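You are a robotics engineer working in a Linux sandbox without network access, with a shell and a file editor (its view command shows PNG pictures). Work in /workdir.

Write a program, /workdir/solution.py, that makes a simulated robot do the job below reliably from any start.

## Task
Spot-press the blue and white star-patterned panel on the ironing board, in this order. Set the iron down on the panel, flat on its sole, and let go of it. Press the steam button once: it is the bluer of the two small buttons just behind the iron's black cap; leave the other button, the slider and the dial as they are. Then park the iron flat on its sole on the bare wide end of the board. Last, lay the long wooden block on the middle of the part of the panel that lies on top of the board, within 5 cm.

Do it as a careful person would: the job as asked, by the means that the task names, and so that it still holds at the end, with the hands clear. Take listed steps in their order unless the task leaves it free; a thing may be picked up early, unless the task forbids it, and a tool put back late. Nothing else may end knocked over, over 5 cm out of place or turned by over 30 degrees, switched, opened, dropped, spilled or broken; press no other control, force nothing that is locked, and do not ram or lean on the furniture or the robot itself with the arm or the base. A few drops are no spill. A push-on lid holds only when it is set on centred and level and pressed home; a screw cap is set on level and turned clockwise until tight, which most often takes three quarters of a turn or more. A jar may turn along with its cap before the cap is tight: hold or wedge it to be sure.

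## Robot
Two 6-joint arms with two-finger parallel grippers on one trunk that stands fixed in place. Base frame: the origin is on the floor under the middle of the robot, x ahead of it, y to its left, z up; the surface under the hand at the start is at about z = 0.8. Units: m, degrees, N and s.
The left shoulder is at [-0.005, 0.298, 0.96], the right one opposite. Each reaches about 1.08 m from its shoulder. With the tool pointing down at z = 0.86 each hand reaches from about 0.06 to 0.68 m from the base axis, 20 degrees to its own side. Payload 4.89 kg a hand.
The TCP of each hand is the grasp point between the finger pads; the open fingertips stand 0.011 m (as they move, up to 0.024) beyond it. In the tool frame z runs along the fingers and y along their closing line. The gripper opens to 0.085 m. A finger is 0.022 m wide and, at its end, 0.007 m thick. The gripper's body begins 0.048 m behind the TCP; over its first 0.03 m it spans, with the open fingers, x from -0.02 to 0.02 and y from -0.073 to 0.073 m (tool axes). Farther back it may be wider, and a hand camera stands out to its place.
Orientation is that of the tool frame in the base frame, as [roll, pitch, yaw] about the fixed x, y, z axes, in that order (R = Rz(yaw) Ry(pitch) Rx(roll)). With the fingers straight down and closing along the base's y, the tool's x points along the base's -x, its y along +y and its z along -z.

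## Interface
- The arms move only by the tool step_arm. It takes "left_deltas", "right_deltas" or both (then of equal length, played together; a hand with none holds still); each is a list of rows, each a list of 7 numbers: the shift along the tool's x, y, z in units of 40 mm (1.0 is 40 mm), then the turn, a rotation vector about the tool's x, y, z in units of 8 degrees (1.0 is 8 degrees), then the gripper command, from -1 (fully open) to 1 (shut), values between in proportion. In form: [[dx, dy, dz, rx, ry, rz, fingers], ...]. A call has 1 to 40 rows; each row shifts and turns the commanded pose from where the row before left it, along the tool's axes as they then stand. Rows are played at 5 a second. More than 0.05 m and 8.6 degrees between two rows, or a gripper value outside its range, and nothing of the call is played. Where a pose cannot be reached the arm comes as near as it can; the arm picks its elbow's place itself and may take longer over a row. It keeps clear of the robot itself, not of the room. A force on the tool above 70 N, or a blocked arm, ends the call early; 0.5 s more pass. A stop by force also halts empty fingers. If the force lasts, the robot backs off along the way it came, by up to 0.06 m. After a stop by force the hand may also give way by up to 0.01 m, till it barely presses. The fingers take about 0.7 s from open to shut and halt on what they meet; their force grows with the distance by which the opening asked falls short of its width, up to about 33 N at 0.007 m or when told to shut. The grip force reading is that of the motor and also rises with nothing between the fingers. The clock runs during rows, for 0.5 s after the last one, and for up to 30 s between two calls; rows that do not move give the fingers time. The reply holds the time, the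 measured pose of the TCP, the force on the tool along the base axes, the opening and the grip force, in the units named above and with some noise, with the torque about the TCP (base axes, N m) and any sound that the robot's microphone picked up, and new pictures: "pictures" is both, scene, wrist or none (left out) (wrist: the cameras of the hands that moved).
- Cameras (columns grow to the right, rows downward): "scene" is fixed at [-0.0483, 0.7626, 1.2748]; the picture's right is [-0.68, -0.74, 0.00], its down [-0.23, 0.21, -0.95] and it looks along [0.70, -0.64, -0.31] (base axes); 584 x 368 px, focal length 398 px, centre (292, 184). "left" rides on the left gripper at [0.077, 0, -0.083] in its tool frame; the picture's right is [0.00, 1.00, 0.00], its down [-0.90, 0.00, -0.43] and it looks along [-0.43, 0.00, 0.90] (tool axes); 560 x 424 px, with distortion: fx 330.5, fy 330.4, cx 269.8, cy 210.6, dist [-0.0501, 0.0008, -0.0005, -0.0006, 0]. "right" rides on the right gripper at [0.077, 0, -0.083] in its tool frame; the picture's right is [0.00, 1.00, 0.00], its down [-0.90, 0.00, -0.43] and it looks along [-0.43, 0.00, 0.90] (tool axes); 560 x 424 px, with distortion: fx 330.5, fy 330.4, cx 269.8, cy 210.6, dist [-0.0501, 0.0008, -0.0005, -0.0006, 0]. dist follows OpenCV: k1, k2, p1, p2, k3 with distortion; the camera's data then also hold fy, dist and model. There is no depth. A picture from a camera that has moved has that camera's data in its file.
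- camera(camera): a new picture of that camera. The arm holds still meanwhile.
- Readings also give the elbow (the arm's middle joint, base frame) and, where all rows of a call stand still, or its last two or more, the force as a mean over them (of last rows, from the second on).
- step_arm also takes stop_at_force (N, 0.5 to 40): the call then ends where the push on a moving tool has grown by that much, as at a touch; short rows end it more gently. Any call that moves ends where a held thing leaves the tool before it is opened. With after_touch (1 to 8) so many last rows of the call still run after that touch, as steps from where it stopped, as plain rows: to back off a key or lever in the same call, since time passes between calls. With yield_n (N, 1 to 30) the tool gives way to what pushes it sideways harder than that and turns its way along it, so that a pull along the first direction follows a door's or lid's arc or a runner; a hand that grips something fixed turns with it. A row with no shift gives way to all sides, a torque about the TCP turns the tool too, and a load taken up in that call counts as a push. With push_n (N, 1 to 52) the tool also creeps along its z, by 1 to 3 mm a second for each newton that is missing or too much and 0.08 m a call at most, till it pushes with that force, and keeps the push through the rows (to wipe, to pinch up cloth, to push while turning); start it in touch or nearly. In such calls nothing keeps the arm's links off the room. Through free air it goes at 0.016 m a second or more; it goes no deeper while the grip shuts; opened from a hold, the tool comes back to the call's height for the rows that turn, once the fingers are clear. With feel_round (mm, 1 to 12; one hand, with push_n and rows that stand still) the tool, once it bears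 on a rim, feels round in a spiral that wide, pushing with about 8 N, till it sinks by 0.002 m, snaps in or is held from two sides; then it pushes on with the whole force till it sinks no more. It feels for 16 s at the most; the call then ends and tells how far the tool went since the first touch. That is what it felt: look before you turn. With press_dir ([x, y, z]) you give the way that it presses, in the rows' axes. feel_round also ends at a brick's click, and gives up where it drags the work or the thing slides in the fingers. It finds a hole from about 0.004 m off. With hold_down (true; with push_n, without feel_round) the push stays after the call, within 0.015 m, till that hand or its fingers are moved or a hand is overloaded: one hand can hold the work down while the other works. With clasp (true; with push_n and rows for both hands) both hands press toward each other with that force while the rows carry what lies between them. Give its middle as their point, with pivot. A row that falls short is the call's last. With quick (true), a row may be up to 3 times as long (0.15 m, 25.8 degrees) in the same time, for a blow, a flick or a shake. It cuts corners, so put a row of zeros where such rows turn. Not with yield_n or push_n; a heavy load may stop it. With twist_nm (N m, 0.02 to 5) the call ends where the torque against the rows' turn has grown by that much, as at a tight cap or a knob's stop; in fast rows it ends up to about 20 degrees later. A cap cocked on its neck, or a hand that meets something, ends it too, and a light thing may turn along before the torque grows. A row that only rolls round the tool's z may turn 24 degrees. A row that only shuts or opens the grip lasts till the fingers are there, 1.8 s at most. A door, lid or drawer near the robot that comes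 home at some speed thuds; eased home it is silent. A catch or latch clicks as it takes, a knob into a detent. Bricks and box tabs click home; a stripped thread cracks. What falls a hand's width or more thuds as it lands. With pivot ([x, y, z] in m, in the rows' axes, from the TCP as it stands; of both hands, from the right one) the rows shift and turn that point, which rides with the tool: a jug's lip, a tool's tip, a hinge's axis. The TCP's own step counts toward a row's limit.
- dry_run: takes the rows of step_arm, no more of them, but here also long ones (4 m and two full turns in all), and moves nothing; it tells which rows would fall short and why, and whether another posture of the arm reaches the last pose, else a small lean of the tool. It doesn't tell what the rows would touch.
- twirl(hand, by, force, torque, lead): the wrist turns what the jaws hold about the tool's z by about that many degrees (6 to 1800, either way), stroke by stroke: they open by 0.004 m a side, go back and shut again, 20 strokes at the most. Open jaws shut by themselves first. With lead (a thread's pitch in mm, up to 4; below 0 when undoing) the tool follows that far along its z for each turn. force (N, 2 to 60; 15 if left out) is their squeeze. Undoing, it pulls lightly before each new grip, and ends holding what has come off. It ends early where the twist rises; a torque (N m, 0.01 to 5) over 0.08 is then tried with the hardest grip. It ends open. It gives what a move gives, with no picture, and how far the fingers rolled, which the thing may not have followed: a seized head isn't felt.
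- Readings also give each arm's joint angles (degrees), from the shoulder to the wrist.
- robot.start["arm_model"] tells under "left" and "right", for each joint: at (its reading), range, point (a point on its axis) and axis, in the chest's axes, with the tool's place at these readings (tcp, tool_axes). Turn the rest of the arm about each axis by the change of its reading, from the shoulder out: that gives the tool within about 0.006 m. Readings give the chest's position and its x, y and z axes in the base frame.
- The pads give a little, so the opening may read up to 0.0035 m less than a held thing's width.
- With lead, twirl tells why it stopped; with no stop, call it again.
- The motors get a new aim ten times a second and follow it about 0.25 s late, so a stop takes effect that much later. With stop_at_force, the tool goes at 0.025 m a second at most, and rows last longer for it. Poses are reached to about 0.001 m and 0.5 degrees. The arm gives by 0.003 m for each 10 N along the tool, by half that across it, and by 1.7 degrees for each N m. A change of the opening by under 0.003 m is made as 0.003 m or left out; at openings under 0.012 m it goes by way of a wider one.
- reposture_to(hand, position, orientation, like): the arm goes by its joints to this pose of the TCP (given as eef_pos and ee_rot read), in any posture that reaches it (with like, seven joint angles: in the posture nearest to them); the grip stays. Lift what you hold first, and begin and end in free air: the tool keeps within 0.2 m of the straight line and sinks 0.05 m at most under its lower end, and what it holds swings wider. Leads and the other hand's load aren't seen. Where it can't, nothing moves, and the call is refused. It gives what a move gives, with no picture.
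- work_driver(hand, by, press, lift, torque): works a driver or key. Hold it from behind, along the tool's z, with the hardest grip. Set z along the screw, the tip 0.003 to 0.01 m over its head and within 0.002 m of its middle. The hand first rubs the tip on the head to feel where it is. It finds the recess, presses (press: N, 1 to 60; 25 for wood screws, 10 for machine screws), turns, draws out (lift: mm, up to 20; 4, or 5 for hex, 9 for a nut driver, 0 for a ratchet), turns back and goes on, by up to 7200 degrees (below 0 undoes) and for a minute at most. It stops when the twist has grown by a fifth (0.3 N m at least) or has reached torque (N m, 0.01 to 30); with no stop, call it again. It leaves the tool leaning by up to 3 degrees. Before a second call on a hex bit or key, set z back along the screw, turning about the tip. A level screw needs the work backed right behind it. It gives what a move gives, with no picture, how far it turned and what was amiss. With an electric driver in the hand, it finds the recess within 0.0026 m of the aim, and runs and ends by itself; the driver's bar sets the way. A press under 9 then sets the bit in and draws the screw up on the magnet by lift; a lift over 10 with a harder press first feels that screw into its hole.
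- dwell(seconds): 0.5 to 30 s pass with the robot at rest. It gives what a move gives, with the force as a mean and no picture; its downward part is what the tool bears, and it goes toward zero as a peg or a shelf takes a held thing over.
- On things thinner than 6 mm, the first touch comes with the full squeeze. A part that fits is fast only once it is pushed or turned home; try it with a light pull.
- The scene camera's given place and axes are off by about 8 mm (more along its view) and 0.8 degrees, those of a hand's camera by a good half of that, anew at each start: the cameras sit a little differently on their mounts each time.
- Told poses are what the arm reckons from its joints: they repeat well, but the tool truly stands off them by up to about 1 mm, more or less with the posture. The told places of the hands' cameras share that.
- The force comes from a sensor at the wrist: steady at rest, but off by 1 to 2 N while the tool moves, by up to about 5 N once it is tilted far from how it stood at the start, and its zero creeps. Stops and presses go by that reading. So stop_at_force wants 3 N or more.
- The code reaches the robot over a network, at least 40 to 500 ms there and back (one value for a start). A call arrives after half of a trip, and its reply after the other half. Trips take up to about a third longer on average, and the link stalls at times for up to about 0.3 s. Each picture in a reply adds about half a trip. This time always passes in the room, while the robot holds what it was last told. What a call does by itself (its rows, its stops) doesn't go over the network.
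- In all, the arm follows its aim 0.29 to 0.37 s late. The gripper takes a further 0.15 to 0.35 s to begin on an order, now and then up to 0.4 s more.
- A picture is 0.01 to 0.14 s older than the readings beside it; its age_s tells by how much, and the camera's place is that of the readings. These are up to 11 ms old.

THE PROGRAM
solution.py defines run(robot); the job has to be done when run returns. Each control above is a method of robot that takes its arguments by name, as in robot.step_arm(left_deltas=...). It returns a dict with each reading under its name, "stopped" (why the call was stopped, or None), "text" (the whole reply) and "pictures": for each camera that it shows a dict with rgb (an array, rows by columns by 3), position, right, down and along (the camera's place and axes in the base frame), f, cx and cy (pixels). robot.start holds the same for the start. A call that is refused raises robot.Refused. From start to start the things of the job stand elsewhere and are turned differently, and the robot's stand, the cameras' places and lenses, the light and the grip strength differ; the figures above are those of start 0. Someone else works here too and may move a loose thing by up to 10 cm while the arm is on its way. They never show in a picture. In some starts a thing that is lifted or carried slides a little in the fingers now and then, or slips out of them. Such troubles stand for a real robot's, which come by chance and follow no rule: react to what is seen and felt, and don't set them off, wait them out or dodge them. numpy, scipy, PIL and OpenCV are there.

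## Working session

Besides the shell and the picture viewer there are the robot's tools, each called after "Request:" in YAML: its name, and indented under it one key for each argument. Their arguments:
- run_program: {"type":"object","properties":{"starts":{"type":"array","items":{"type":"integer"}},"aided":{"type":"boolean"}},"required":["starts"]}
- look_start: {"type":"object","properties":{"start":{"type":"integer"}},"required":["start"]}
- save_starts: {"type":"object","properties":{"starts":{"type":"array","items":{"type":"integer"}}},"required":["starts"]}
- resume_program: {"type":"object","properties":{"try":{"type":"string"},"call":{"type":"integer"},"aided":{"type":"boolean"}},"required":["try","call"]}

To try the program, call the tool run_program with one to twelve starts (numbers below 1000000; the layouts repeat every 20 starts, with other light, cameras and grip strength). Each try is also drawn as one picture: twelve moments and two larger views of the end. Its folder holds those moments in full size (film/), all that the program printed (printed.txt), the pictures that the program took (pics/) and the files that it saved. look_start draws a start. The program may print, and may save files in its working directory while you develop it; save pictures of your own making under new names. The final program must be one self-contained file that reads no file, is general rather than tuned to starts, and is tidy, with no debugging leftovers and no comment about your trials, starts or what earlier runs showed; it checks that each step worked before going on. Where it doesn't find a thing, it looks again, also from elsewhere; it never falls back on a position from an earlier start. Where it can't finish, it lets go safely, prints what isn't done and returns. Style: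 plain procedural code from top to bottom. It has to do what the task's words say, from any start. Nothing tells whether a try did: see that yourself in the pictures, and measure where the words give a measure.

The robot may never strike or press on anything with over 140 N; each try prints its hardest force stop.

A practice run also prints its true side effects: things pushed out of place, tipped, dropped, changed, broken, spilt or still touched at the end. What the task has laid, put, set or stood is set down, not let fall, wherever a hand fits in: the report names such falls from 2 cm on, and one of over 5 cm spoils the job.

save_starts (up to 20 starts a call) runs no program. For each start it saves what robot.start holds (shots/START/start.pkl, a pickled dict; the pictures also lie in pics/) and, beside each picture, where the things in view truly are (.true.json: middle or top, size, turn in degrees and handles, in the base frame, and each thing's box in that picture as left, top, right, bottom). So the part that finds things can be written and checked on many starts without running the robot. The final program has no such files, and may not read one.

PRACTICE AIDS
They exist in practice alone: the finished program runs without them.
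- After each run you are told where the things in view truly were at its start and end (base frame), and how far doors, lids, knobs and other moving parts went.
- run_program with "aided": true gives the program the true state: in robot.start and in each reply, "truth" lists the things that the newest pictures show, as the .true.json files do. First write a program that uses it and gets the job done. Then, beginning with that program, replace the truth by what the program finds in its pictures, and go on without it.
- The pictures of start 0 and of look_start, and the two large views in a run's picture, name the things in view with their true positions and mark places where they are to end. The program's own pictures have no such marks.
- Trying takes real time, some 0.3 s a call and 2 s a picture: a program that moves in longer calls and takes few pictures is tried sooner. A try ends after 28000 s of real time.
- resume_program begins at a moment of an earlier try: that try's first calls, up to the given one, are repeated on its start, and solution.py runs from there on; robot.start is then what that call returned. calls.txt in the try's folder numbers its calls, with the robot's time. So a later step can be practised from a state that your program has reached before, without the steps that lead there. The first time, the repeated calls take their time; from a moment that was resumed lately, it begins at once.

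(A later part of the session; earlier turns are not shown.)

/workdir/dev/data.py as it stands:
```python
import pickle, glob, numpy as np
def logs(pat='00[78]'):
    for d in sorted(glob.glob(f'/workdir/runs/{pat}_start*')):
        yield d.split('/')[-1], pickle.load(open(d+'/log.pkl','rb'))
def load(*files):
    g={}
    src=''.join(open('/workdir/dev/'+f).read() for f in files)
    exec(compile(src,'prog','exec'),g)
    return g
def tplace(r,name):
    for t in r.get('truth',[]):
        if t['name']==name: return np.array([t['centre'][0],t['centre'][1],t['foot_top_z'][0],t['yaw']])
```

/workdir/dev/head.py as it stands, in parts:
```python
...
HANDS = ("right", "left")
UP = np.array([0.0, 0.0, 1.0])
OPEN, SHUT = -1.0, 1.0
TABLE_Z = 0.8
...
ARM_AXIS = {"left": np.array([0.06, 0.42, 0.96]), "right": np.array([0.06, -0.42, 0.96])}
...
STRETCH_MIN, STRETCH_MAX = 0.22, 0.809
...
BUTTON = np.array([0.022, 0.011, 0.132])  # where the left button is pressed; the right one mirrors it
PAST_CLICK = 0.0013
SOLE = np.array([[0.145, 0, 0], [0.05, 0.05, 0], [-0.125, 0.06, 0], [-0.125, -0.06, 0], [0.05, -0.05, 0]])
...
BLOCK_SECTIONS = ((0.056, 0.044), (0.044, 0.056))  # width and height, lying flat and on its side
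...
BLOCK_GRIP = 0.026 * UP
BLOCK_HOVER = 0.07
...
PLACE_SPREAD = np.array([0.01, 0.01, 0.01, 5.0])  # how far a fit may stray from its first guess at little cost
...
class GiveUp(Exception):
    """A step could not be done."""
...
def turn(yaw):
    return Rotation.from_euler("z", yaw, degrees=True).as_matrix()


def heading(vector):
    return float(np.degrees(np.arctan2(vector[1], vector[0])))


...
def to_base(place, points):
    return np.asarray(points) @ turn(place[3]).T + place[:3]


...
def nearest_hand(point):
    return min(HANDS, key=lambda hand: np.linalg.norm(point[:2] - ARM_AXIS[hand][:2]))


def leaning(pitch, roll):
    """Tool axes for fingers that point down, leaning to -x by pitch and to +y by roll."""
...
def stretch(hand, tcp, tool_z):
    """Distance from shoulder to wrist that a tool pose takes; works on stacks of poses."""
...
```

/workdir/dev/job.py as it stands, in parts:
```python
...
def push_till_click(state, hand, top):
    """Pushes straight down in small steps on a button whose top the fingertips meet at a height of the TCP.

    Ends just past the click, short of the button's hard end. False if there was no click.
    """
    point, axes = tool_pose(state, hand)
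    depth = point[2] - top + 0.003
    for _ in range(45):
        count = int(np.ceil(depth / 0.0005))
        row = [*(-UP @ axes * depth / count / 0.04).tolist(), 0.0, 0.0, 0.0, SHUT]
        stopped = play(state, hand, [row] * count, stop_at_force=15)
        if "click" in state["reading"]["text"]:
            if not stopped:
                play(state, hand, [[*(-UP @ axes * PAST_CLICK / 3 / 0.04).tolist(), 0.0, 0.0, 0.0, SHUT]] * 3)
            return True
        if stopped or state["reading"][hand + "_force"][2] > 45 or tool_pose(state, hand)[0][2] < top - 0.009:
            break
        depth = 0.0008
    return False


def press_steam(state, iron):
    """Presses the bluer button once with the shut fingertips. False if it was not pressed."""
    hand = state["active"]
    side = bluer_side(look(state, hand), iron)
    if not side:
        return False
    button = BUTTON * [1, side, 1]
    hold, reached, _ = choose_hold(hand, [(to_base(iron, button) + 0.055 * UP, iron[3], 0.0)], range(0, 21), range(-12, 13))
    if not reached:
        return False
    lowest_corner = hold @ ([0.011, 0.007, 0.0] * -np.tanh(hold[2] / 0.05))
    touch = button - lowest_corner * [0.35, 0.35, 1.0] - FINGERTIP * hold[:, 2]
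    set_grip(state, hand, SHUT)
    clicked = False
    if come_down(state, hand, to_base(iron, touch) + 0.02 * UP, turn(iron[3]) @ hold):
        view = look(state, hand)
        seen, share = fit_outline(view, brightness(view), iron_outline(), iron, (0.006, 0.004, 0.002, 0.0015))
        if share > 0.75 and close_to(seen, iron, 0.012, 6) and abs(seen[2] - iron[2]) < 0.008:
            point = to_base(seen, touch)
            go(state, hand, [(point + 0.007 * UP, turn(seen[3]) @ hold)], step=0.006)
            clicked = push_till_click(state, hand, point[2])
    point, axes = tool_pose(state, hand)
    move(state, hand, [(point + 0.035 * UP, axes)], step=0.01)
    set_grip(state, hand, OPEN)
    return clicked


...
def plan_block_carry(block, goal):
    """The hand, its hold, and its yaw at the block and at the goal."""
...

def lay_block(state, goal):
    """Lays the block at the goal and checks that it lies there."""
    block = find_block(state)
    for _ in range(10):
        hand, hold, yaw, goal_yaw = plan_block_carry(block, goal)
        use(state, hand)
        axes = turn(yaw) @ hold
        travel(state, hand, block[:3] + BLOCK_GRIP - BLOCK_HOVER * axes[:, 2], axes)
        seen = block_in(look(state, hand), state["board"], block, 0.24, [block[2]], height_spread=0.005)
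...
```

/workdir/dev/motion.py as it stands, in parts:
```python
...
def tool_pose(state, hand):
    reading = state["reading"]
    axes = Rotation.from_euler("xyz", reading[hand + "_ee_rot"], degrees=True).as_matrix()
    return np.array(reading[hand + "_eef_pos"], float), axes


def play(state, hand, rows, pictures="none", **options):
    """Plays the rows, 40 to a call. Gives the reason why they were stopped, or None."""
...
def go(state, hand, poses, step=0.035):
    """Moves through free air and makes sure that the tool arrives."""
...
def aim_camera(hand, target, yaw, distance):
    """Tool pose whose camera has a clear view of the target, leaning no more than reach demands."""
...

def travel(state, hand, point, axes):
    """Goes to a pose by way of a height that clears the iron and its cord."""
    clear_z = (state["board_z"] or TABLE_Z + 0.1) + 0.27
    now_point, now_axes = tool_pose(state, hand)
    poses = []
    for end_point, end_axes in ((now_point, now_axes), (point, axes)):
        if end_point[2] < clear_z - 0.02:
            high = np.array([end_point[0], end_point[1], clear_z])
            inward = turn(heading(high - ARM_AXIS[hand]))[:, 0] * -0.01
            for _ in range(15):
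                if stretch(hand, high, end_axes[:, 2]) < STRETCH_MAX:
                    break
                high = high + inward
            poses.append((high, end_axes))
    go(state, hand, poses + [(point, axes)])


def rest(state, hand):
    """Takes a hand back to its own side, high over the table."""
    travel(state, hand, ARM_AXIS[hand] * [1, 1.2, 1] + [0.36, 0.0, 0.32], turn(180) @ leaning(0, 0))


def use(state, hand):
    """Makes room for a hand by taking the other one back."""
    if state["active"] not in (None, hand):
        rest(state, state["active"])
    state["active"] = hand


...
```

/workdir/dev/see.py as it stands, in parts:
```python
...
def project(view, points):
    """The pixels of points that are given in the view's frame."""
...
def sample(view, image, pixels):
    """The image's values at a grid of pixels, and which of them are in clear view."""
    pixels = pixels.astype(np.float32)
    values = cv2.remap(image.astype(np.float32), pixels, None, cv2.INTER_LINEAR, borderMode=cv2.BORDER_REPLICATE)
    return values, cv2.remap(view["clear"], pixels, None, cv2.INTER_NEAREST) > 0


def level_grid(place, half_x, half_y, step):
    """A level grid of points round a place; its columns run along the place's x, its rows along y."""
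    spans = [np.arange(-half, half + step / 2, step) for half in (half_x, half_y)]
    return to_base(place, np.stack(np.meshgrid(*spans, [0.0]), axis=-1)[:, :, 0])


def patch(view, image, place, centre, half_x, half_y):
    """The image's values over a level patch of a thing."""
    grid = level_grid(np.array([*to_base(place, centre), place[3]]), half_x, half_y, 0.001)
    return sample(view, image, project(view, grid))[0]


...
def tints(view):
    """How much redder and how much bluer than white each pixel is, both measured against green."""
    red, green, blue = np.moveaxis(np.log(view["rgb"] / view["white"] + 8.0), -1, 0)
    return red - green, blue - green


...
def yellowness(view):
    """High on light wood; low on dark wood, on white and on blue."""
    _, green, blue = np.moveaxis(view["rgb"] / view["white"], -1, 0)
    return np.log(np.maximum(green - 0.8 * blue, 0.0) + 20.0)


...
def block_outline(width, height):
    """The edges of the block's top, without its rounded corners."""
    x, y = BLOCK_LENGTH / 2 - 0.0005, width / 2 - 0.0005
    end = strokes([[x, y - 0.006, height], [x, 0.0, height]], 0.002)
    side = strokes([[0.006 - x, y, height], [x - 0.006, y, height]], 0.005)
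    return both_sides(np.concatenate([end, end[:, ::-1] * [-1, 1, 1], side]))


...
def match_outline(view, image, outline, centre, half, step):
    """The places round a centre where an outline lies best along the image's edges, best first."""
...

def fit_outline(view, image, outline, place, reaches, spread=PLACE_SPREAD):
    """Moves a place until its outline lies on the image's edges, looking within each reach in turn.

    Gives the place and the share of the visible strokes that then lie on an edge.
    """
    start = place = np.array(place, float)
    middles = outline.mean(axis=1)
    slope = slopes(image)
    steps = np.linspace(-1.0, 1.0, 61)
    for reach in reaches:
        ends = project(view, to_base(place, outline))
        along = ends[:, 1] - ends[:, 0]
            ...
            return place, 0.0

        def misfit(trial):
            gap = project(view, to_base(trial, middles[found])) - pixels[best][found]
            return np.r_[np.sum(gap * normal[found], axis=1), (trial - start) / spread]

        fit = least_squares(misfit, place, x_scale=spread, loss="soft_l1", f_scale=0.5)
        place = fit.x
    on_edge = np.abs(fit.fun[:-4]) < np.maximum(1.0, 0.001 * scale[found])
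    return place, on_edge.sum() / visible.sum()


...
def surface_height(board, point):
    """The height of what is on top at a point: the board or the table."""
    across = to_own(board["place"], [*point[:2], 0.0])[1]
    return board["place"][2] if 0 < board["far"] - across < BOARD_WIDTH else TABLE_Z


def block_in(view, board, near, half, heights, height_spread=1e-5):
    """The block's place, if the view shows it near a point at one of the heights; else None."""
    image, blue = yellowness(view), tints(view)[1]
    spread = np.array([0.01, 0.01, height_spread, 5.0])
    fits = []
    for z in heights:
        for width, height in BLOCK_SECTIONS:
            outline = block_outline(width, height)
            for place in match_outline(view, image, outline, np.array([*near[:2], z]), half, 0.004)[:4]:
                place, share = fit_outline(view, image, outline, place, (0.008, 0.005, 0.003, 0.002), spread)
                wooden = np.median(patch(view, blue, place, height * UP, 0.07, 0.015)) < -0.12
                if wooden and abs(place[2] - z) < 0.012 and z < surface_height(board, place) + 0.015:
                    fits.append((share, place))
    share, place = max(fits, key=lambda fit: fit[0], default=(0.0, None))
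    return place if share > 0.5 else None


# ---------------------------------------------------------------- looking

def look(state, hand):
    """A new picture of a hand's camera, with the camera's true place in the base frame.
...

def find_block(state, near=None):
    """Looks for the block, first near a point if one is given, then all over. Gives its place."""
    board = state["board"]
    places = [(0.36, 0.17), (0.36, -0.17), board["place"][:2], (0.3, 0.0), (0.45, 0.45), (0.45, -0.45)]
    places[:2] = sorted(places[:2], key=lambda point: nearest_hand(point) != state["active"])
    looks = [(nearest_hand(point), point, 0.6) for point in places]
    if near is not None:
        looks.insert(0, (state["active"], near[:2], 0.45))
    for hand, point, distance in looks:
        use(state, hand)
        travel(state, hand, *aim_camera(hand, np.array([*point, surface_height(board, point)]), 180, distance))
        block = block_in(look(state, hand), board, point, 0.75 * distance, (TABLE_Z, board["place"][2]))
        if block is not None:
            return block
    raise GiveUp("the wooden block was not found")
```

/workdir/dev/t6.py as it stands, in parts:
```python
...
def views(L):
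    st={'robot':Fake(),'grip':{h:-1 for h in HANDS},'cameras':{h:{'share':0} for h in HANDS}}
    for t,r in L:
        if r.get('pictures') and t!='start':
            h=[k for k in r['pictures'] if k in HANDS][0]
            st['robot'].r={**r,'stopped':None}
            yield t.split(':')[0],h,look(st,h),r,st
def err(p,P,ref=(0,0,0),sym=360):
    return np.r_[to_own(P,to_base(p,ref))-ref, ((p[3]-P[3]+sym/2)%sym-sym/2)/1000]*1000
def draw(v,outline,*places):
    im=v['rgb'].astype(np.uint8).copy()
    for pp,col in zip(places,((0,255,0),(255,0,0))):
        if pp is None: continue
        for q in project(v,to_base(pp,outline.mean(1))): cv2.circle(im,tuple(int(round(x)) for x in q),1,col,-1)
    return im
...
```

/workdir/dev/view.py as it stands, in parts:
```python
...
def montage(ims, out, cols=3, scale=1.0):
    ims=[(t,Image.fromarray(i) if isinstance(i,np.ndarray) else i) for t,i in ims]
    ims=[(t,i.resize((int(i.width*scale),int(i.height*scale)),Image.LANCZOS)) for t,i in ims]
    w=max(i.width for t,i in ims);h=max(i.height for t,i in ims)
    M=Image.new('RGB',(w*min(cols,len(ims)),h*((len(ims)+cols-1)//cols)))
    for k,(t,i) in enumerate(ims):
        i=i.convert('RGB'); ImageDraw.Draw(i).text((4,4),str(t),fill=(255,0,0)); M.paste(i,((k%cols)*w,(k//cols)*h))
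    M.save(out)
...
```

```bash
cd /workdir/dev; cat view.py; cat > t10.py <<'E'
from t6 import *
import pickle
L=pickle.load(open('../runs/011_start40/log.pkl','rb'))
ims=[]
P=np.array([0.344,0.211,0.8,-127])
for t,h,v,r,st in views(L):
    if 'lay_block' in t:
        image, blue = yellowness(v), tints(v)[1]
        T=[]
        for z in (0.8,0.9):
          for w,hh in BLOCK_SECTIONS:
            o=block_outline(w,hh)
            for p in match_outline(v,image,o,np.array([0.319,0.177,z]),0.34,0.004)[:4]:
                p,s=fit_outline(v,image,o,p,(0.008,0.005,0.003,0.002),np.array([0.01,0.01,1e-5,5]))
                wood=np.median(patch(v,blue,p,hh*UP,0.07,0.015))
                T.append((round(float(s),2),round(float(wood),2),w,p.round(3).tolist()))
        print(t,max(T),st['cameras'][h]['white'])
        ims.append((t[-20:],draw(v,block_outline(*BLOCK_SECTIONS[0]),P)))
montage(ims[:8],'m.png',4,0.6)
E
python t10.py
```

```text
import pickle, sys, numpy as np
from PIL import Image, ImageDraw
def montage(ims, out, cols=3, scale=1.0):
    ims=[(t,Image.fromarray(i) if isinstance(i,np.ndarray) else i) for t,i in ims]
    ims=[(t,i.resize((int(i.width*scale),int(i.height*scale)),Image.LANCZOS)) for t,i in ims]
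    w=max(i.width for t,i in ims);h=max(i.height for t,i in ims)
    M=Image.new('RGB',(w*min(cols,len(ims)),h*((len(ims)+cols-1)//cols)))
    for k,(t,i) in enumerate(ims):
        i=i.convert('RGB'); ImageDraw.Draw(i).text((4,4),str(t),fill=(255,0,0)); M.paste(i,((k%cols)*w,(k//cols)*h))
    M.save(out)
if __name__=='__main__':
    L=pickle.load(open(sys.argv[1]+'/log.pkl','rb'))
    tags=sys.argv[2].split(',') if len(sys.argv)>2 and sys.argv[2]!='all' else None
    ims=[(t+':'+c,p['rgb']) for t,r in L for c,p in r.get('pictures',{}).items() if tags is None or t in tags or t+':'+c in tags]
    montage(ims,'/workdir/dev/m.png',int(sys.argv[3]) if len(sys.argv)>3 else 3,float(sys.argv[4]) if len(sys.argv)>4 else 1)
run>lay_block>find_block>look>play (0.97, -0.17, 0.056, [0.344, 0.21, 0.8, 232.769]) [1.0243709 1.        1.0056291]
run>lay_block>look>play (1.0, -0.32, 0.056, [0.346, 0.213, 0.8, 232.465]) [0.99036956 1.         1.0355276 ]
run>lay_block>find_block>look>play (0.67, -0.3, 0.044, [0.323, 0.226, 0.9, 232.435]) [0.99036956 1.         1.0355276 ]
run>lay_block>find_block>look>play (0.98, -0.32, 0.056, [0.343, 0.212, 0.8, 232.489]) [0.99036956 1.         1.0355276 ]
run>lay_block>look>play (1.0, -0.26, 0.056, [0.343, 0.21, 0.8, 232.56]) [0.99036956 1.         1.0355276 ]
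run>lay_block>find_block>look>play (0.64, -0.31, 0.044, [0.331, 0.235, 0.9, 234.614]) [0.99036956 1.         1.0355276 ]
run>lay_block>look>play (1.0, -0.33, 0.056, [0.347, 0.211, 0.8, 234.699]) [0.99036956 1.         1.0355276 ]
run>lay_block>find_block>look>play (0.0, -0.01, 0.056, [0.551, 0.205, 0.8, 183.0]) [0.99036956 1.         1.0355276 ]
```

View /workdir/dev/m.png

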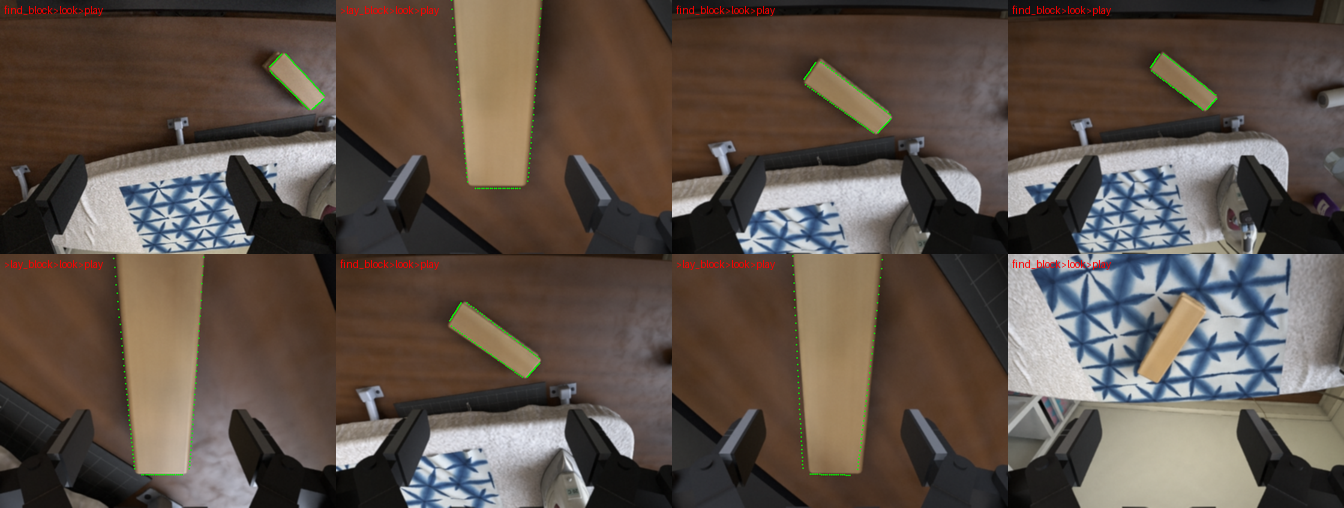

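```bash
cd /workdir/dev; cat > t10.py <<'E'
from t6 import *
import pickle
L=pickle.load(open('../runs/011_start40/log.pkl','rb'))
ims=[]
P=np.array([0.344,0.211,0.8,-127])
for t,h,v,r,st in views(L):
    if 'lay_block' in t and 1.1<r[h+'_eef_pos'][2]<1.2:
        image, blue = yellowness(v), tints(v)[1]
        for w,hh in BLOCK_SECTIONS:
            o=block_outline(w,hh)
            for p0 in match_outline(v,image,o,np.array([0.319,0.177,0.8]),0.34,0.004)[:4]+[P]:
                p,s=fit_outline(v,image,o,p0,(0.008,0.005,0.003,0.002),np.array([0.01,0.01,1e-5,5]))
                print(w,p0.round(3),err(p,P,sym=180).round(1),round(s,2))
        im=np.clip((image-3)*120,0,255).astype(np.uint8)
        ims.append(('y',np.dstack([im]*3)[40:260,140:400])); ims.append(('rgb',draw(v,block_outline(*BLOCK_SECTIONS[0]),P)[40:260,140:400]))
montage(ims[:8],'m.png',2,2.0)
E
python t10.py
```

```text
0.056 [3.43e-01 2.13e-01 8.00e-01 2.34e+02] [-0.8 -2.9  0.  -1.1] 0.47
0.056 [ 0.343  0.213  0.8   54.   ] [-0.8 -2.9  0.  -1.1] 0.47
0.056 [3.43e-01 2.13e-01 8.00e-01 2.31e+02] [-0.8 -2.9  0.  -1.2] 0.5
0.056 [ 0.343  0.213  0.8   51.   ] [-0.8 -2.9  0.  -1.2] 0.5
0.056 [   0.344    0.211    0.8   -127.   ] [-0.8 -2.8  0.  -1.2] 0.48
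0.044 [3.43e-01 2.09e-01 8.00e-01 2.34e+02] [ 0.3  2.4 -0.  -0.4] 0.5
0.044 [ 0.343  0.209  0.8   54.   ] [ 0.3  2.4 -0.  -0.4] 0.5
0.044 [3.43e-01 2.09e-01 8.00e-01 2.31e+02] [ 0.4  2.4 -0.  -0.5] 0.5
0.044 [ 0.343  0.209  0.8   51.   ] [ 0.4  2.4 -0.  -0.5] 0.5
0.044 [   0.344    0.211    0.8   -127.   ] [ 0.8 -1.7 -0.   3.9] 0.28
0.056 [3.43e-01 2.09e-01 8.00e-01 2.34e+02] [ 0.3 -0.4  0.   0.8] 0.53
0.056 [ 0.343  0.209  0.8   54.   ] [ 0.3 -0.4  0.   0.8] 0.53
0.056 [3.43e-01 2.09e-01 8.00e-01 2.37e+02] [ 0.3 -0.4  0.   0.9] 0.53
0.056 [ 0.343  0.209  0.8   57.   ] [ 0.3 -0.4  0.   0.9] 0.53
0.056 [   0.344    0.211    0.8   -127.   ] [ 0.2 -0.3  0.   0.8] 0.53
0.044 [3.39e-01 2.13e-01 8.00e-01 2.31e+02] [ -1.  -10.5  -0.    1.6] 0.46
0.044 [ 0.339  0.213  0.8   51.   ] [ -1.  -10.5  -0.    1.6] 0.46
0.044 [3.43e-01 2.09e-01 8.00e-01 2.28e+02] [-0.  -3.2 -0.  -4.5] 0.25
0.044 [ 0.343  0.209  0.8   48.   ] [-0.  -3.2 -0.  -4.5] 0.25
0.044 [   0.344    0.211    0.8   -127.   ] [-0.5 -0.7 -0.  -3.3] 0.24
```

View /workdir/dev/m.png

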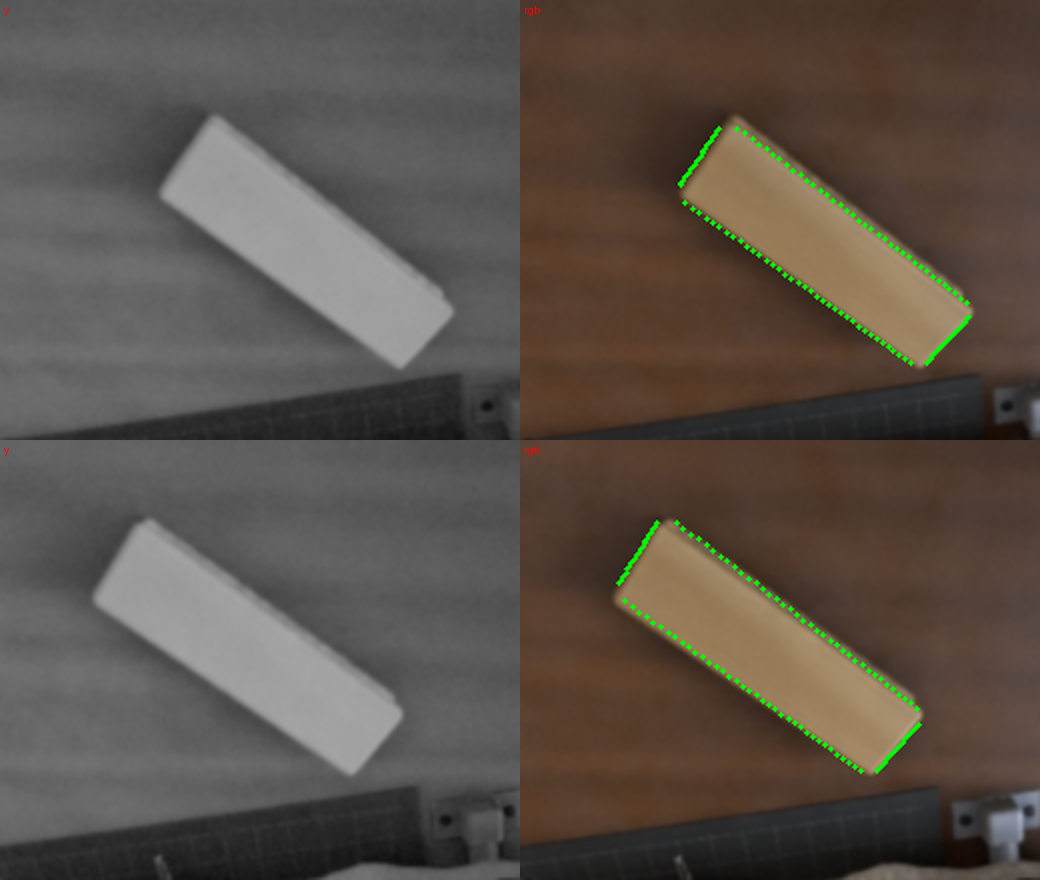

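```bash
cd /workdir/dev; cat > t10.py <<'E'
from t6 import *
import pickle
ims=[]
for n,h,v,P in pickle.load(open('search.pkl','rb'))[::2]:
    v['rgb']=v['rgb'].astype(np.float32)
    grid=level_grid(np.array([0.3,0,0.8,90.0]),0.6,0.2,0.003)
    im,ok=sample(v,v['rgb'],project(v,grid)); im=(im*ok[...,None]).astype(np.uint8)
    for x in (0.2,0.25): im[np.argmin(abs(grid[:,0,0]-x)),::4]=(0,255,0)
    ims.append((n,im))
montage(ims,'m.png',3,1.0)
E
python t10.py
```

```text
(no output)
```

View /workdir/dev/m.png

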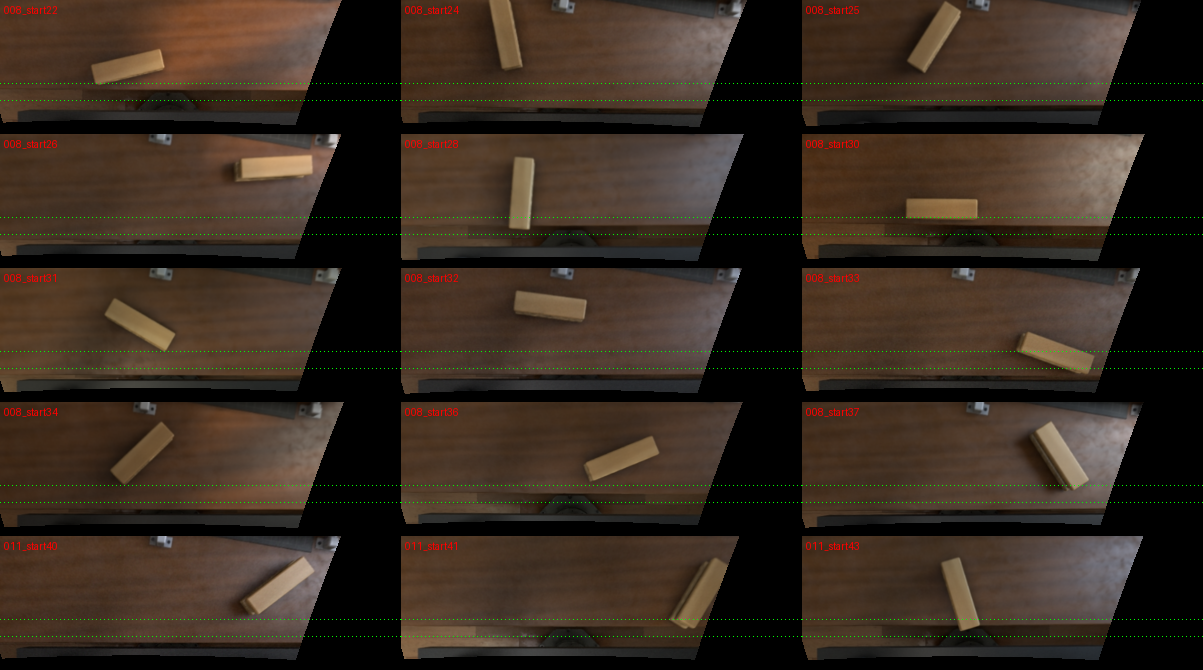

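```bash
cd /workdir/dev; python - <<'E'
s=open('see.py').read()
s=s.replace('''def fit_outline(view, image, outline, place, reaches, spread=PLACE_SPREAD):
    """Moves a place until its outline lies on the image's edges, looking within each reach in turn.

    Gives the place and the share of the visible strokes that then lie on an edge.''','''def fit_outline(view, image, outline, place, reaches, spread=PLACE_SPREAD, slack=0.001):
    """Moves a place until its outline lies on the image's edges, looking within each reach in turn.

    Gives the place and the share of the visible strokes that then lie within the slack of an edge.''')
s=s.replace("np.maximum(1.0, 0.001 * scale[found])","np.maximum(1.0, slack * scale[found])")
open('see.py','w').write(s)
E
cat > t9.py <<'E'
from t6 import *
import pickle
TR={'011_start40':[0.344,0.211,0.8,-127],'011_start41':[0.322,0.274,0.8,31],'011_start42':[0.294,-0.218,0.8,-103],'011_start43':[0.316,-0.126,0.8,163]}
END={'011_start40':[0.81,-0.021,0.9,-30],'011_start42':[0.855,0.028,0.9,-26],'011_start43':[0.862,0.02,0.9,-151]}
out=[]
for n,L in logs('0[01][781]'):
    blk=None
    if n in TR: blk=np.array(TR[n],float)
    elif 'truth' in L[0][1]: blk=tplace(L[0][1],'wooden clapper')
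    for t,h,v,r,st in views(L):
        p=r[h+'_eef_pos']
        if t in('search','block','blockcheck') or 'lay_block' in t:
            P=tplace(r,'wooden clapper')
            if P is None: P=blk if p[0]<0.55 else np.array(END[n],float) if n in END else None
            out.append((n,h,{k:(x.astype(np.float16) if k=='rgb' else x) for k,x in v.items()},P,p))
pickle.dump(out,open('search.pkl','wb')); print(len(out))
E
python t9.py
cat > t10.py <<'E'
from t6 import *
import pickle
def contrast(v,image,p,w,hh):
    top=np.median(patch(v,image,p,hh*UP,0.07,0.015))
    out=[]
    for c,hx,hy in (([0.13,0],0.005,0.02),([-0.13,0],0.005,0.02),([0,0.06],0.08,0.005),([0,-0.06],0.08,0.005)):
        grid=level_grid(np.array([*to_base(p,[*c,hh/2]),p[3]]),hx,hy,0.002)
        val,ok=sample(v,image,project(v,grid))
        if ok.mean()>0.3: out.append(top-np.median(val[ok]))
    return round(float(min(out,default=9)),2),len(out)
for n,h,v,P,tcp in pickle.load(open('search.pkl','rb')):
    v['rgb']=v['rgb'].astype(np.float32)
    image, blue = yellowness(v), tints(v)[1]
    z=0.8 if tcp[0]<0.55 else 0.9
    hover=tcp[2]<z+0.2
    near=np.array([0.36,tcp[1]]) if z==0.8 and not hover else P[:2]
    T=[];F=[]
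    for w,hh in BLOCK_SECTIONS:
        o=block_outline(w,hh)
        for p in match_outline(v,image,o,np.array([*near,z]),0.24 if hover else 0.6,0.004)[:4]:
            p,s=fit_outline(v,image,o,p,(0.01,0.007,0.005),np.array([0.01,0.01,0.005 if hover else 1e-5,5]),0.004)
            wood=np.median(patch(v,blue,p,hh*UP,0.07,0.015))
            (T if P is not None and np.linalg.norm(p[:2]-P[:2])<0.1 else F).append((round(float(s),2),*contrast(v,image,p,w,hh),round(float(wood),2),w,None if P is None else np.round(err(p,P,sym=180)).astype(int).tolist()))
    print(n[4:],h[0],'H' if hover else 'B' if z>0.85 else 'T',max(T,default=None),'F',max(F,default=None))
E
python t10.py | sort -k3,3 -s
```

```text
77
start0 r B (0.97, 1.1, 4, -0.32, 0.056, [2, -1, -1, 0]) F None
start1 r B (1.0, 1.1, 4, -0.29, 0.056, [0, 2, -1, 1]) F None
start15 r B (0.92, 0.81, 4, -0.33, 0.056, [0, 1, -1, 0]) F None
start3 l B (1.0, 0.39, 4, -0.32, 0.056, [0, 0, -1, 1]) F None
start7 r B (1.0, 0.72, 4, -0.35, 0.056, [1, 2, -1, 0]) F None
start9 l B (0.82, 0.35, 4, -0.32, 0.056, [-10, -2, -1, 0]) F None
start22 l B (0.79, 0.32, 4, -0.35, 0.056, [-12, 2, -1, 0]) F None
start25 l B (0.95, 0.25, 4, -0.38, 0.056, [-5, 0, -1, 0]) F (0.55, 0.21, 4, -0.01, 0.044, [50, 131, -1, -48])
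start26 r B (0.81, 0.97, 4, -0.34, 0.056, [5, 0, -1, 0]) F None
start28 l B (1.0, 0.25, 4, -0.39, 0.056, [2, 1, -1, 0]) F None
start30 l B (1.0, 0.28, 4, -0.4, 0.056, [0, 2, -1, 0]) F None
start31 l B (0.94, 0.41, 4, -0.31, 0.056, [-7, 1, -1, 0]) F None
start32 l B (0.81, 0.28, 4, -0.35, 0.056, [7, 0, -1, 0]) F None
start33 r B (1.0, 0.99, 4, -0.32, 0.056, [2, -1, -1, 1]) F None
start34 l B (1.0, 0.29, 4, -0.4, 0.056, [-1, 2, -1, -1]) F (0.53, 0.24, 4, -0.0, 0.044, [-29, -134, -1, -43])
start36 r B (0.8, 1.03, 4, -0.32, 0.056, [11, -1, -1, 1]) F None
start37 r B (1.0, 0.86, 4, -0.33, 0.056, [-3, -2, -1, 0]) F None
start40 l B (0.94, 0.28, 4, -0.36, 0.056, [-8, 0, 0, -1]) F (0.61, 0.13, 4, -0.01, 0.044, [37, 122, 0, -46])
start42 l B (1.0, 0.32, 4, -0.36, 0.056, [1, 1, 0, -1]) F None
start43 r B (0.98, 0.75, 4, -0.27, 0.056, [-1, 1, 0, -1]) F None
start0 r H (1.0, 0.59, 3, -0.36, 0.056, [1, -1, -1, 0]) F None
start1 r H (1.0, 0.4, 3, -0.27, 0.056, [0, 0, -1, 1]) F None
start15 r H (1.0, 0.47, 3, -0.34, 0.056, [-1, 1, 0, 0]) F None
start3 l H (1.0, 0.49, 3, -0.29, 0.056, [0, 0, -2, 0]) F None
start7 r H (1.0, 0.46, 3, -0.27, 0.056, [1, 2, -3, 0]) F None
start9 l H (1.0, 0.46, 3, -0.32, 0.056, [0, -1, -2, 0]) F None
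start22 l H (1.0, 0.46, 3, -0.34, 0.044, [-41, 0, 26, 0]) F None
start24 l H (1.0, 0.46, 3, -0.35, 0.056, [0, 0, -2, 0]) F None
start25 l H (1.0, 0.5, 3, -0.33, 0.056, [0, 0, -2, 1]) F None
start26 r H (1.0, 0.53, 3, -0.35, 0.056, [0, 1, -2, 0]) F None
start28 l H (0.99, 0.31, 3, -0.28, 0.056, [4, 0, 0, 1]) F None
start30 l H (1.0, 0.52, 3, -0.36, 0.056, [0, 1, -2, -1]) F None
start31 l H (1.0, 0.5, 3, -0.24, 0.056, [-1, 1, -1, 1]) F None
start32 r H (1.0, 0.39, 3, -0.23, 0.056, [1, -1, -2, 0]) F None
start32 l H (1.0, 0.49, 3, -0.3, 0.056, [-1, 0, -2, 0]) F None
start33 r H (1.0, 0.55, 3, -0.31, 0.056, [3, 0, 0, 0]) F None
start34 l H (1.0, 0.49, 3, -0.3, 0.056, [-1, 2, -2, 0]) F None
start36 r H (1.0, 0.5, 3, -0.25, 0.044, [41, 0, 28, 1]) F None
start37 r H (1.0, 0.47, 3, -0.27, 0.056, [0, 0, -3, 0]) F None
start40 l H (1.0, 0.49, 3, -0.32, 0.056, [-1, 0, -2, -1]) F None
start40 l H (1.0, 0.49, 3, -0.26, 0.056, [-2, 0, -3, 0]) F None
start40 l H (1.0, 0.5, 3, -0.33, 0.056, [1, 3, -2, 2]) F None
start42 l H (1.0, 0.31, 3, -0.37, 0.056, [3, 0, -4, -1]) F None
start43 r H (1.0, -0.17, 3, -0.23, 0.056, [-2, 0, -2, 0]) F None
start22 r T (1.0, 0.18, 4, -0.3, 0.056, [-4, -1, 0, 0]) F None
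start22 l T (0.93, 0.16, 3, -0.39, 0.056, [-21, -2, 0, 0]) F (0.51, 0.07, 4, 0.03, 0.044, [-418, 473, 0, -22])
start24 r T (1.0, 0.37, 4, -0.31, 0.056, [-8, 5, 0, 0]) F None
start24 l T (0.82, 0.39, 3, -0.36, 0.056, [-2, 4, 0, -2]) F (0.6, 0.14, 3, 0.04, 0.056, [352, 377, 0, 62])
start24 l T (1.0, 0.39, 4, -0.35, 0.056, [-1, 4, 0, -1]) F None
start25 r T (1.0, 0.44, 4, -0.33, 0.056, [0, 0, 0, 0]) F None
start25 l T (1.0, 0.45, 4, -0.35, 0.056, [-4, -1, 0, 0]) F (0.47, 0.07, 4, 0.02, 0.044, [-513, -8, 0, 23])
start26 r T (1.0, 0.52, 4, -0.28, 0.056, [2, 3, 0, 0]) F None
start26 l T (1.0, 0.48, 4, -0.39, 0.056, [-2, 1, 0, 0]) F None
start28 r T (1.0, 0.43, 4, -0.24, 0.056, [4, -2, 0, 1]) F None
start28 l T (0.83, 0.45, 4, -0.29, 0.056, [1, -5, 0, -3]) F None
start30 r T (1.0, 0.44, 4, -0.28, 0.056, [1, 2, 0, 1]) F None
start30 l T (0.9, 0.41, 3, -0.38, 0.056, [15, 2, 0, 0]) F None
start31 r T (1.0, 0.41, 4, -0.26, 0.056, [-1, -3, 0, 1]) F None
start31 l T (1.0, 0.51, 4, -0.28, 0.056, [-3, 6, 0, 0]) F None
start32 r T (0.99, 0.45, 4, -0.28, 0.056, [1, 0, 0, -1]) F None
start32 l T (0.93, 0.45, 4, -0.32, 0.056, [0, -1, 0, 1]) F None
start32 r T (1.0, 0.47, 4, -0.26, 0.056, [0, -1, 0, 0]) F None
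start33 r T (0.81, 0.53, 4, -0.27, 0.056, [-1, -5, 0, -2]) F None
start33 l T (1.0, 0.5, 4, -0.36, 0.056, [0, -5, 0, 0]) F None
start34 r T (1.0, 0.38, 4, -0.3, 0.056, [-1, 6, 0, 0]) F None
start34 l T (1.0, 0.42, 4, -0.35, 0.056, [-1, 0, 0, 0]) F None
start36 r T (0.81, 0.45, 4, -0.28, 0.056, [8, -4, 0, 1]) F None
start36 l T (1.0, 0.44, 4, -0.27, 0.056, [1, 0, 0, 0]) F None
start37 r T (1.0, 0.47, 4, -0.13, 0.056, [-2, 6, 0, 1]) F None
start37 l T (1.0, 0.47, 4, -0.31, 0.056, [1, -2, 0, 1]) F None
start40 r T (1.0, 0.5, 4, -0.17, 0.056, [1, 0, 0, 0]) F None
start40 l T (1.0, 0.54, 4, -0.32, 0.056, [-1, -3, 0, -1]) F None
start40 l T (1.0, 0.51, 4, -0.32, 0.056, [-1, -1, 0, 0]) F None
start40 l T (1.0, 0.53, 4, -0.33, 0.056, [0, 0, 0, 1]) F None
start41 r T (0.97, 0.42, 3, -0.27, 0.056, [-1, -2, 0, -1]) F None
start42 r T (1.0, 0.47, 4, -0.35, 0.056, [-3, -3, 0, 1]) F None
start43 r T (1.0, 0.46, 4, -0.23, 0.056, [-4, 4, 0, 1]) F None
```

```bash
cd /workdir/dev; cat > t11.py <<'E'
from t6 import *
import pickle
ims=[]
for n,h,v,P,tcp in pickle.load(open('search.pkl','rb')):
    v['rgb']=v['rgb'].astype(np.float32)
    if tcp[0]>0.55 or tcp[2]<1.0: continue
    m=np.zeros(v['clear'].shape,np.uint8)
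    c=to_base(P,[[x,y,z] for x in(-.115,.115) for y in (-.045,.045) for z in (0,.05)])
    cv2.fillConvexPoly(m,cv2.convexHull(project(v,c).astype(np.int32)),1)
    v['rgb']=cv2.inpaint(v['rgb'].astype(np.uint8),m,5,cv2.INPAINT_TELEA).astype(np.float32)
    image, blue = yellowness(v), tints(v)[1]
    F=[]
    for w,hh in BLOCK_SECTIONS:
        o=block_outline(w,hh)
        for p in match_outline(v,image,o,np.array([0.36,tcp[1],0.8]),0.6,0.004)[:4]:
            p,s=fit_outline(v,image,o,p,(0.01,0.007,0.005),np.array([0.01,0.01,1e-5,5]),0.004)
            wood=np.median(patch(v,blue,p,hh*UP,0.07,0.015))
            if wood<-0.08: F.append((round(float(s),2),round(float(wood),2),w,p.round(2).tolist()))
    print(n[4:],h[0],max(F,default=None))
E
python t11.py
```

```text
start22 r None
start22 l None
start24 r None
start24 l None
start24 l None
start25 r None
start25 l None
start26 r None
start26 l None
start28 r None
start28 l (0.49, -0.12, 0.044, [0.56, 0.24, 0.8, 277.66])
start30 r (0.45, -0.16, 0.044, [0.49, 0.06, 0.8, 279.92])
start30 l None
start31 r None
start31 l None
start32 r None
start32 l None
start32 r None
start33 r None
start33 l None
start34 r None
start34 l None
start36 r None
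start36 l None
start37 r None
start37 l None
start40 r None
start40 l (0.35, -0.25, 0.044, [0.21, 0.04, 0.8, 270.27])
start40 l None
start40 l (0.41, -0.34, 0.056, [0.45, 0.05, 0.8, 279.67])
start41 r (0.63, -0.17, 0.056, [0.2, -0.41, 0.8, 270.11])
start42 r None
start43 r None
```

```bash
cd /workdir/dev; python - <<'E'
s=open('see.py').read()
a=s.index('def block_in('); b=s.index('# ---------------------------------------------------------------- looking')
s=s[:a]+'''def block_in(view, board, near, half, heights, height_spread=1e-5):
    """The block's place, if the view shows it near a point at one of the heights; else None."""
    image, blue = yellowness(view), tints(view)[1]
    spread = np.array([0.01, 0.01, height_spread, 5.0])
    fits = []
    for z in heights:
        for width, height in BLOCK_SECTIONS:
            outline = block_outline(width, height)
            for place in match_outline(view, image, outline, np.array([*near[:2], z]), half, 0.004)[:4]:
                place, share = fit_outline(view, image, outline, place, (0.01, 0.007, 0.005), spread, slack=0.004)
                wooden = np.median(patch(view, blue, place, height * UP, 0.07, 0.015)) < -0.08
                if wooden and abs(place[2] - z) < 0.012 and z < surface_height(board, place) + 0.015:
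                    fits.append((share, place))
    share, place = max(fits, key=lambda fit: fit[0], default=(0.0, None))
    return place if share > 0.68 else None


'''+s[b:]
a=s.index('def find_block(')
s=s[:a]+'''def find_block(state, near=None):
    """Looks for the block, first near a point if one is given, then all over. Gives its place.

    A block seen far off the line of sight counts only if a look straight at it shows it again.
    """
    board = state["board"]
    places = [(0.36, 0.17), (0.36, -0.17), board["place"][:2], (0.3, 0.0), (0.45, 0.45), (0.45, -0.45)]
    places[:2] = sorted(places[:2], key=lambda point: nearest_hand(point) != state["active"])
    looks = [(nearest_hand(point), point, 0.6) for point in places]
    if near is not None:
        looks.insert(0, (state["active"], near[:2], 0.45))
    for hand, point, distance in looks:
        for _ in range(2):
            use(state, hand)
            travel(state, hand, *aim_camera(hand, np.array([*point, surface_height(board, point)]), 180, distance))
            block = block_in(look(state, hand), board, point, distance, (TABLE_Z, board["place"][2]))
            if block is None:
                break
            if np.linalg.norm(block[:2] - point) < 0.15:
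                return block
            hand, point = nearest_hand(block), block[:2]
    raise GiveUp("the wooden block was not found")
'''
open('see.py','w').write(s)
s=open('job.py').read()
a=s.index('    depth = point[2] - top + 0.003'); b=s.index('def press_steam')
s=s[:a]+'''    depth, bottom, clicked = point[2] - top + 0.003, top - 0.009, False
    for _ in range(45):
        count = int(np.ceil(depth / 0.0005))
        row = [*(-UP @ axes * depth / count / 0.04).tolist(), 0.0, 0.0, 0.0, SHUT]
        stopped = play(state, hand, [row] * count, stop_at_force=15)
        height = tool_pose(state, hand)[0][2]
        if not clicked and "click" in state["reading"]["text"]:
            clicked, bottom = True, height - PAST_CLICK
        if stopped or height < bottom or state["reading"][hand + "_force"][2] > 25:
            break
        depth = 0.0008
    return clicked


'''+s[b:]
open('job.py','w').write(s)
s=open('head.py').read()
s=s.replace("PAST_CLICK = 0.0013","PAST_CLICK = 0.0014")
open('head.py','w').write(s)
E
cat > t12.py <<'E'
from data import *; import json
g=load('head.py','motion.py','see.py','job.py'); globals().update(g)
rng=np.random.default_rng(0)
cross=[];none=[];N=0
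for s in range(20):
    T={}
    for f in glob.glob(f'/workdir/shots/{s}/**/*.true.json',recursive=True):
        j=json.load(open(f)); j=j if isinstance(j,list) else j.get('things',j)
        for t in j: T[t['name']]=t
    if 'wooden clapper' not in T: print(s,'no block'); continue
    b=T['wooden clapper']; P=np.array([*b['centre'][:2],0.8,b['yaw']]); goal=np.array(T['ironing board']['top'])+[0.017,-0.008,0]
    h,hold,yaw,gy=plan_block_carry(P,goal)
    print(s,P.round(2),goal.round(2),h,round(np.degrees(np.arccos(-hold[2,2]))))
    for k in range(40):
        d=rng.normal(size=2); d*=0.1*rng.random()**.5/np.linalg.norm(d); Q=P+[*d,0,rng.normal()*10]
        if Q[0]<0.22: continue
        N+=1
        try:
            h=plan_block_carry(Q,goal)[0]
            if Q[1]*np.sign(ARM_AXIS[h][1])<-0.1: cross.append(Q)
        except GiveUp: none.append(Q)
print(N,len(cross),len(none)); c=np.array(cross); print(c[np.argsort(-abs(c[:,1]))][:12].round(2)); print(np.array(none).round(2)[:10])
E
python t12.py
```

```text
0 [   0.34    0.21    0.8  -128.  ] [ 0.8  -0.03  0.9 ] left 0
1 [ 0.32  0.27  0.8  31.  ] [ 0.85 -0.03  0.9 ] right 1
2 [   0.29   -0.22    0.8  -103.  ] [0.85 0.02 0.9 ] left 1
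3 [ 3.20e-01 -1.30e-01  8.00e-01  1.63e+02] [0.85 0.02 0.9 ] right 6
4 [  0.39  -0.28   0.8  -11.  ] [ 0.8  -0.03  0.9 ] right 0
5 [   0.38   -0.2     0.8  -148.  ] [0.8  0.02 0.9 ] right 0
6 [  0.39   0.2    0.8  -93.  ] [ 0.8  -0.03  0.9 ] left 0
7 [   0.47   -0.32    0.8  -103.  ] [ 0.85 -0.08  0.9 ] right 0
8 [   0.32   -0.24    0.8  -175.  ] [ 0.85 -0.08  0.9 ] left 12
9 [ 0.33 -0.1   0.8  14.  ] [0.85 0.02 0.9 ] right 6
10 [ 0.27 -0.18  0.8  90.  ] [0.85 0.02 0.9 ] left 1
11 [  0.32  -0.18   0.8  -60.  ] [ 0.8  -0.03  0.9 ] right 0
12 [ 0.38 -0.16  0.8  98.  ] [ 0.8  -0.03  0.9 ] right 0
13 [  0.25   0.14   0.8  -70.  ] [ 0.8  -0.03  0.9 ] left 0
14 [ 0.34 -0.18  0.8  46.  ] [ 0.8  -0.08  0.9 ] right 0
15 [  0.35   0.24   0.8  134.  ] [ 0.8  -0.08  0.9 ] left 3
16 [ 3.30e-01  4.00e-02  8.00e-01 -1.13e+02] [ 0.85 -0.03  0.9 ] left 6
17 [  0.33   0.16   0.8  147.  ] [0.8  0.02 0.9 ] left 0
18 [ 2.70e-01 -9.00e-02  8.00e-01 -1.34e+02] [ 0.8  -0.03  0.9 ] right 0
19 [ 0.32 -0.26  0.8  26.  ] [ 0.8  -0.08  0.9 ] left 3
769 205 0
[[  0.31   0.36   0.8   18.79]
 [  0.34  -0.35   0.8   11.58]
 [  0.33  -0.35   0.8  -25.47]
 [  0.3    0.35   0.8   10.83]
 [  0.33  -0.35   0.8    5.82]
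 [  0.31   0.35   0.8   25.14]
 [  0.32  -0.34   0.8   -9.49]
 [  0.33   0.34   0.8   36.8 ]
 [  0.3    0.34   0.8   26.26]
 [  0.37  -0.34   0.8  -16.97]
 [  0.27   0.34   0.8   27.25]
 [  0.3    0.33   0.8   26.47]]
[]
```

```bash
cd /workdir/dev; python - <<'E'
s=open('motion.py').read()
a=s.index('def travel('); b=s.index('def use(')
s=s[:a]+'''def travel(state, hand, point, axes):
    """Goes to a pose by way of a height that clears the iron and its cord, keeping off the other arm."""
    clear_z = (state["board_z"] or TABLE_Z + 0.1) + 0.27
    side = np.sign(ARM_AXIS[hand][1])
    poses = []
    for end_point, end_axes in (tool_pose(state, hand), (point, axes)):
        if end_point[2] < clear_z - 0.02:
            high = np.array([end_point[0], side * max(side * end_point[1], -0.18), clear_z])
            inward = turn(heading(high - ARM_AXIS[hand]))[:, 0] * -0.01
            for _ in range(15):
                if stretch(hand, high, end_axes[:, 2]) < STRETCH_MAX:
                    break
                high = high + inward
            poses.append((high, end_axes))
    go(state, hand, poses + [(point, axes)])


def rest(state, hand):
    """Takes a hand back to its own side, high over the table."""
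    travel(state, hand, ARM_AXIS[hand] * [1, 1.2, 1] + [0.36, 0.0, 0.44], turn(180) @ leaning(0, 0))


'''+s[b:]
open('motion.py','w').write(s)
s=open('see.py').read()
s=s.replace('''        looks.insert(0, (state["active"], near[:2], 0.45))''','''        across = near[1] * np.sign(ARM_AXIS[state["active"]][1]) < -0.15
        looks.insert(0, (nearest_hand(near) if across else state["active"], near[:2], 0.45))''')
open('see.py','w').write(s)
E
cat > exp.py <<'E'


def run(robot):
    state = {"robot": robot, "reading": robot.start, "active": "left", "board": None, "board_z": None,
        "grip": {hand: OPEN for hand in HANDS}, "cameras": {hand: {"share": 0.0} for hand in HANDS}}
    rest(state, "right")
    for side in (1, -1):
        for x, y, yaw in ((0.31, 0.36, 20), (0.34, 0.35, -20), (0.25, 0.33, 60), (0.23, 0.3, 90), (0.23, 0.3, 0), (0.24, 0.36, 120), (0.28, 0.38, 90), (0.23, 0.2, 45), (0.22, 0.1, 100), (0.22, 0.0, 0), (0.45, 0.42, 80)):
            block = np.array([x, side * y, 0.8, side * yaw])
            try:
                hand, hold, yw, gy = plan_block_carry(block, np.array([0.85, -0.03, 0.9]))
                use(state, hand)
                axes = turn(yw) @ hold
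                t0 = state["reading"]["clock"]
                travel(state, hand, block[:3] + BLOCK_GRIP - BLOCK_HOVER * axes[:, 2], axes)
                print(block, hand, "ok", round(state["reading"]["clock"] - t0), np.round(state["reading"][hand + "_joint angles"]))
                rest(state, hand)
            except GiveUp as e:
                print(block, "FAIL", e, state["reading"][hand + "_eef_pos"])
                rest(state, hand)
E
cat head.py motion.py see.py job.py exp.py > ../solution.py; python -m py_compile ../solution.py
```

```text
(no output)
```

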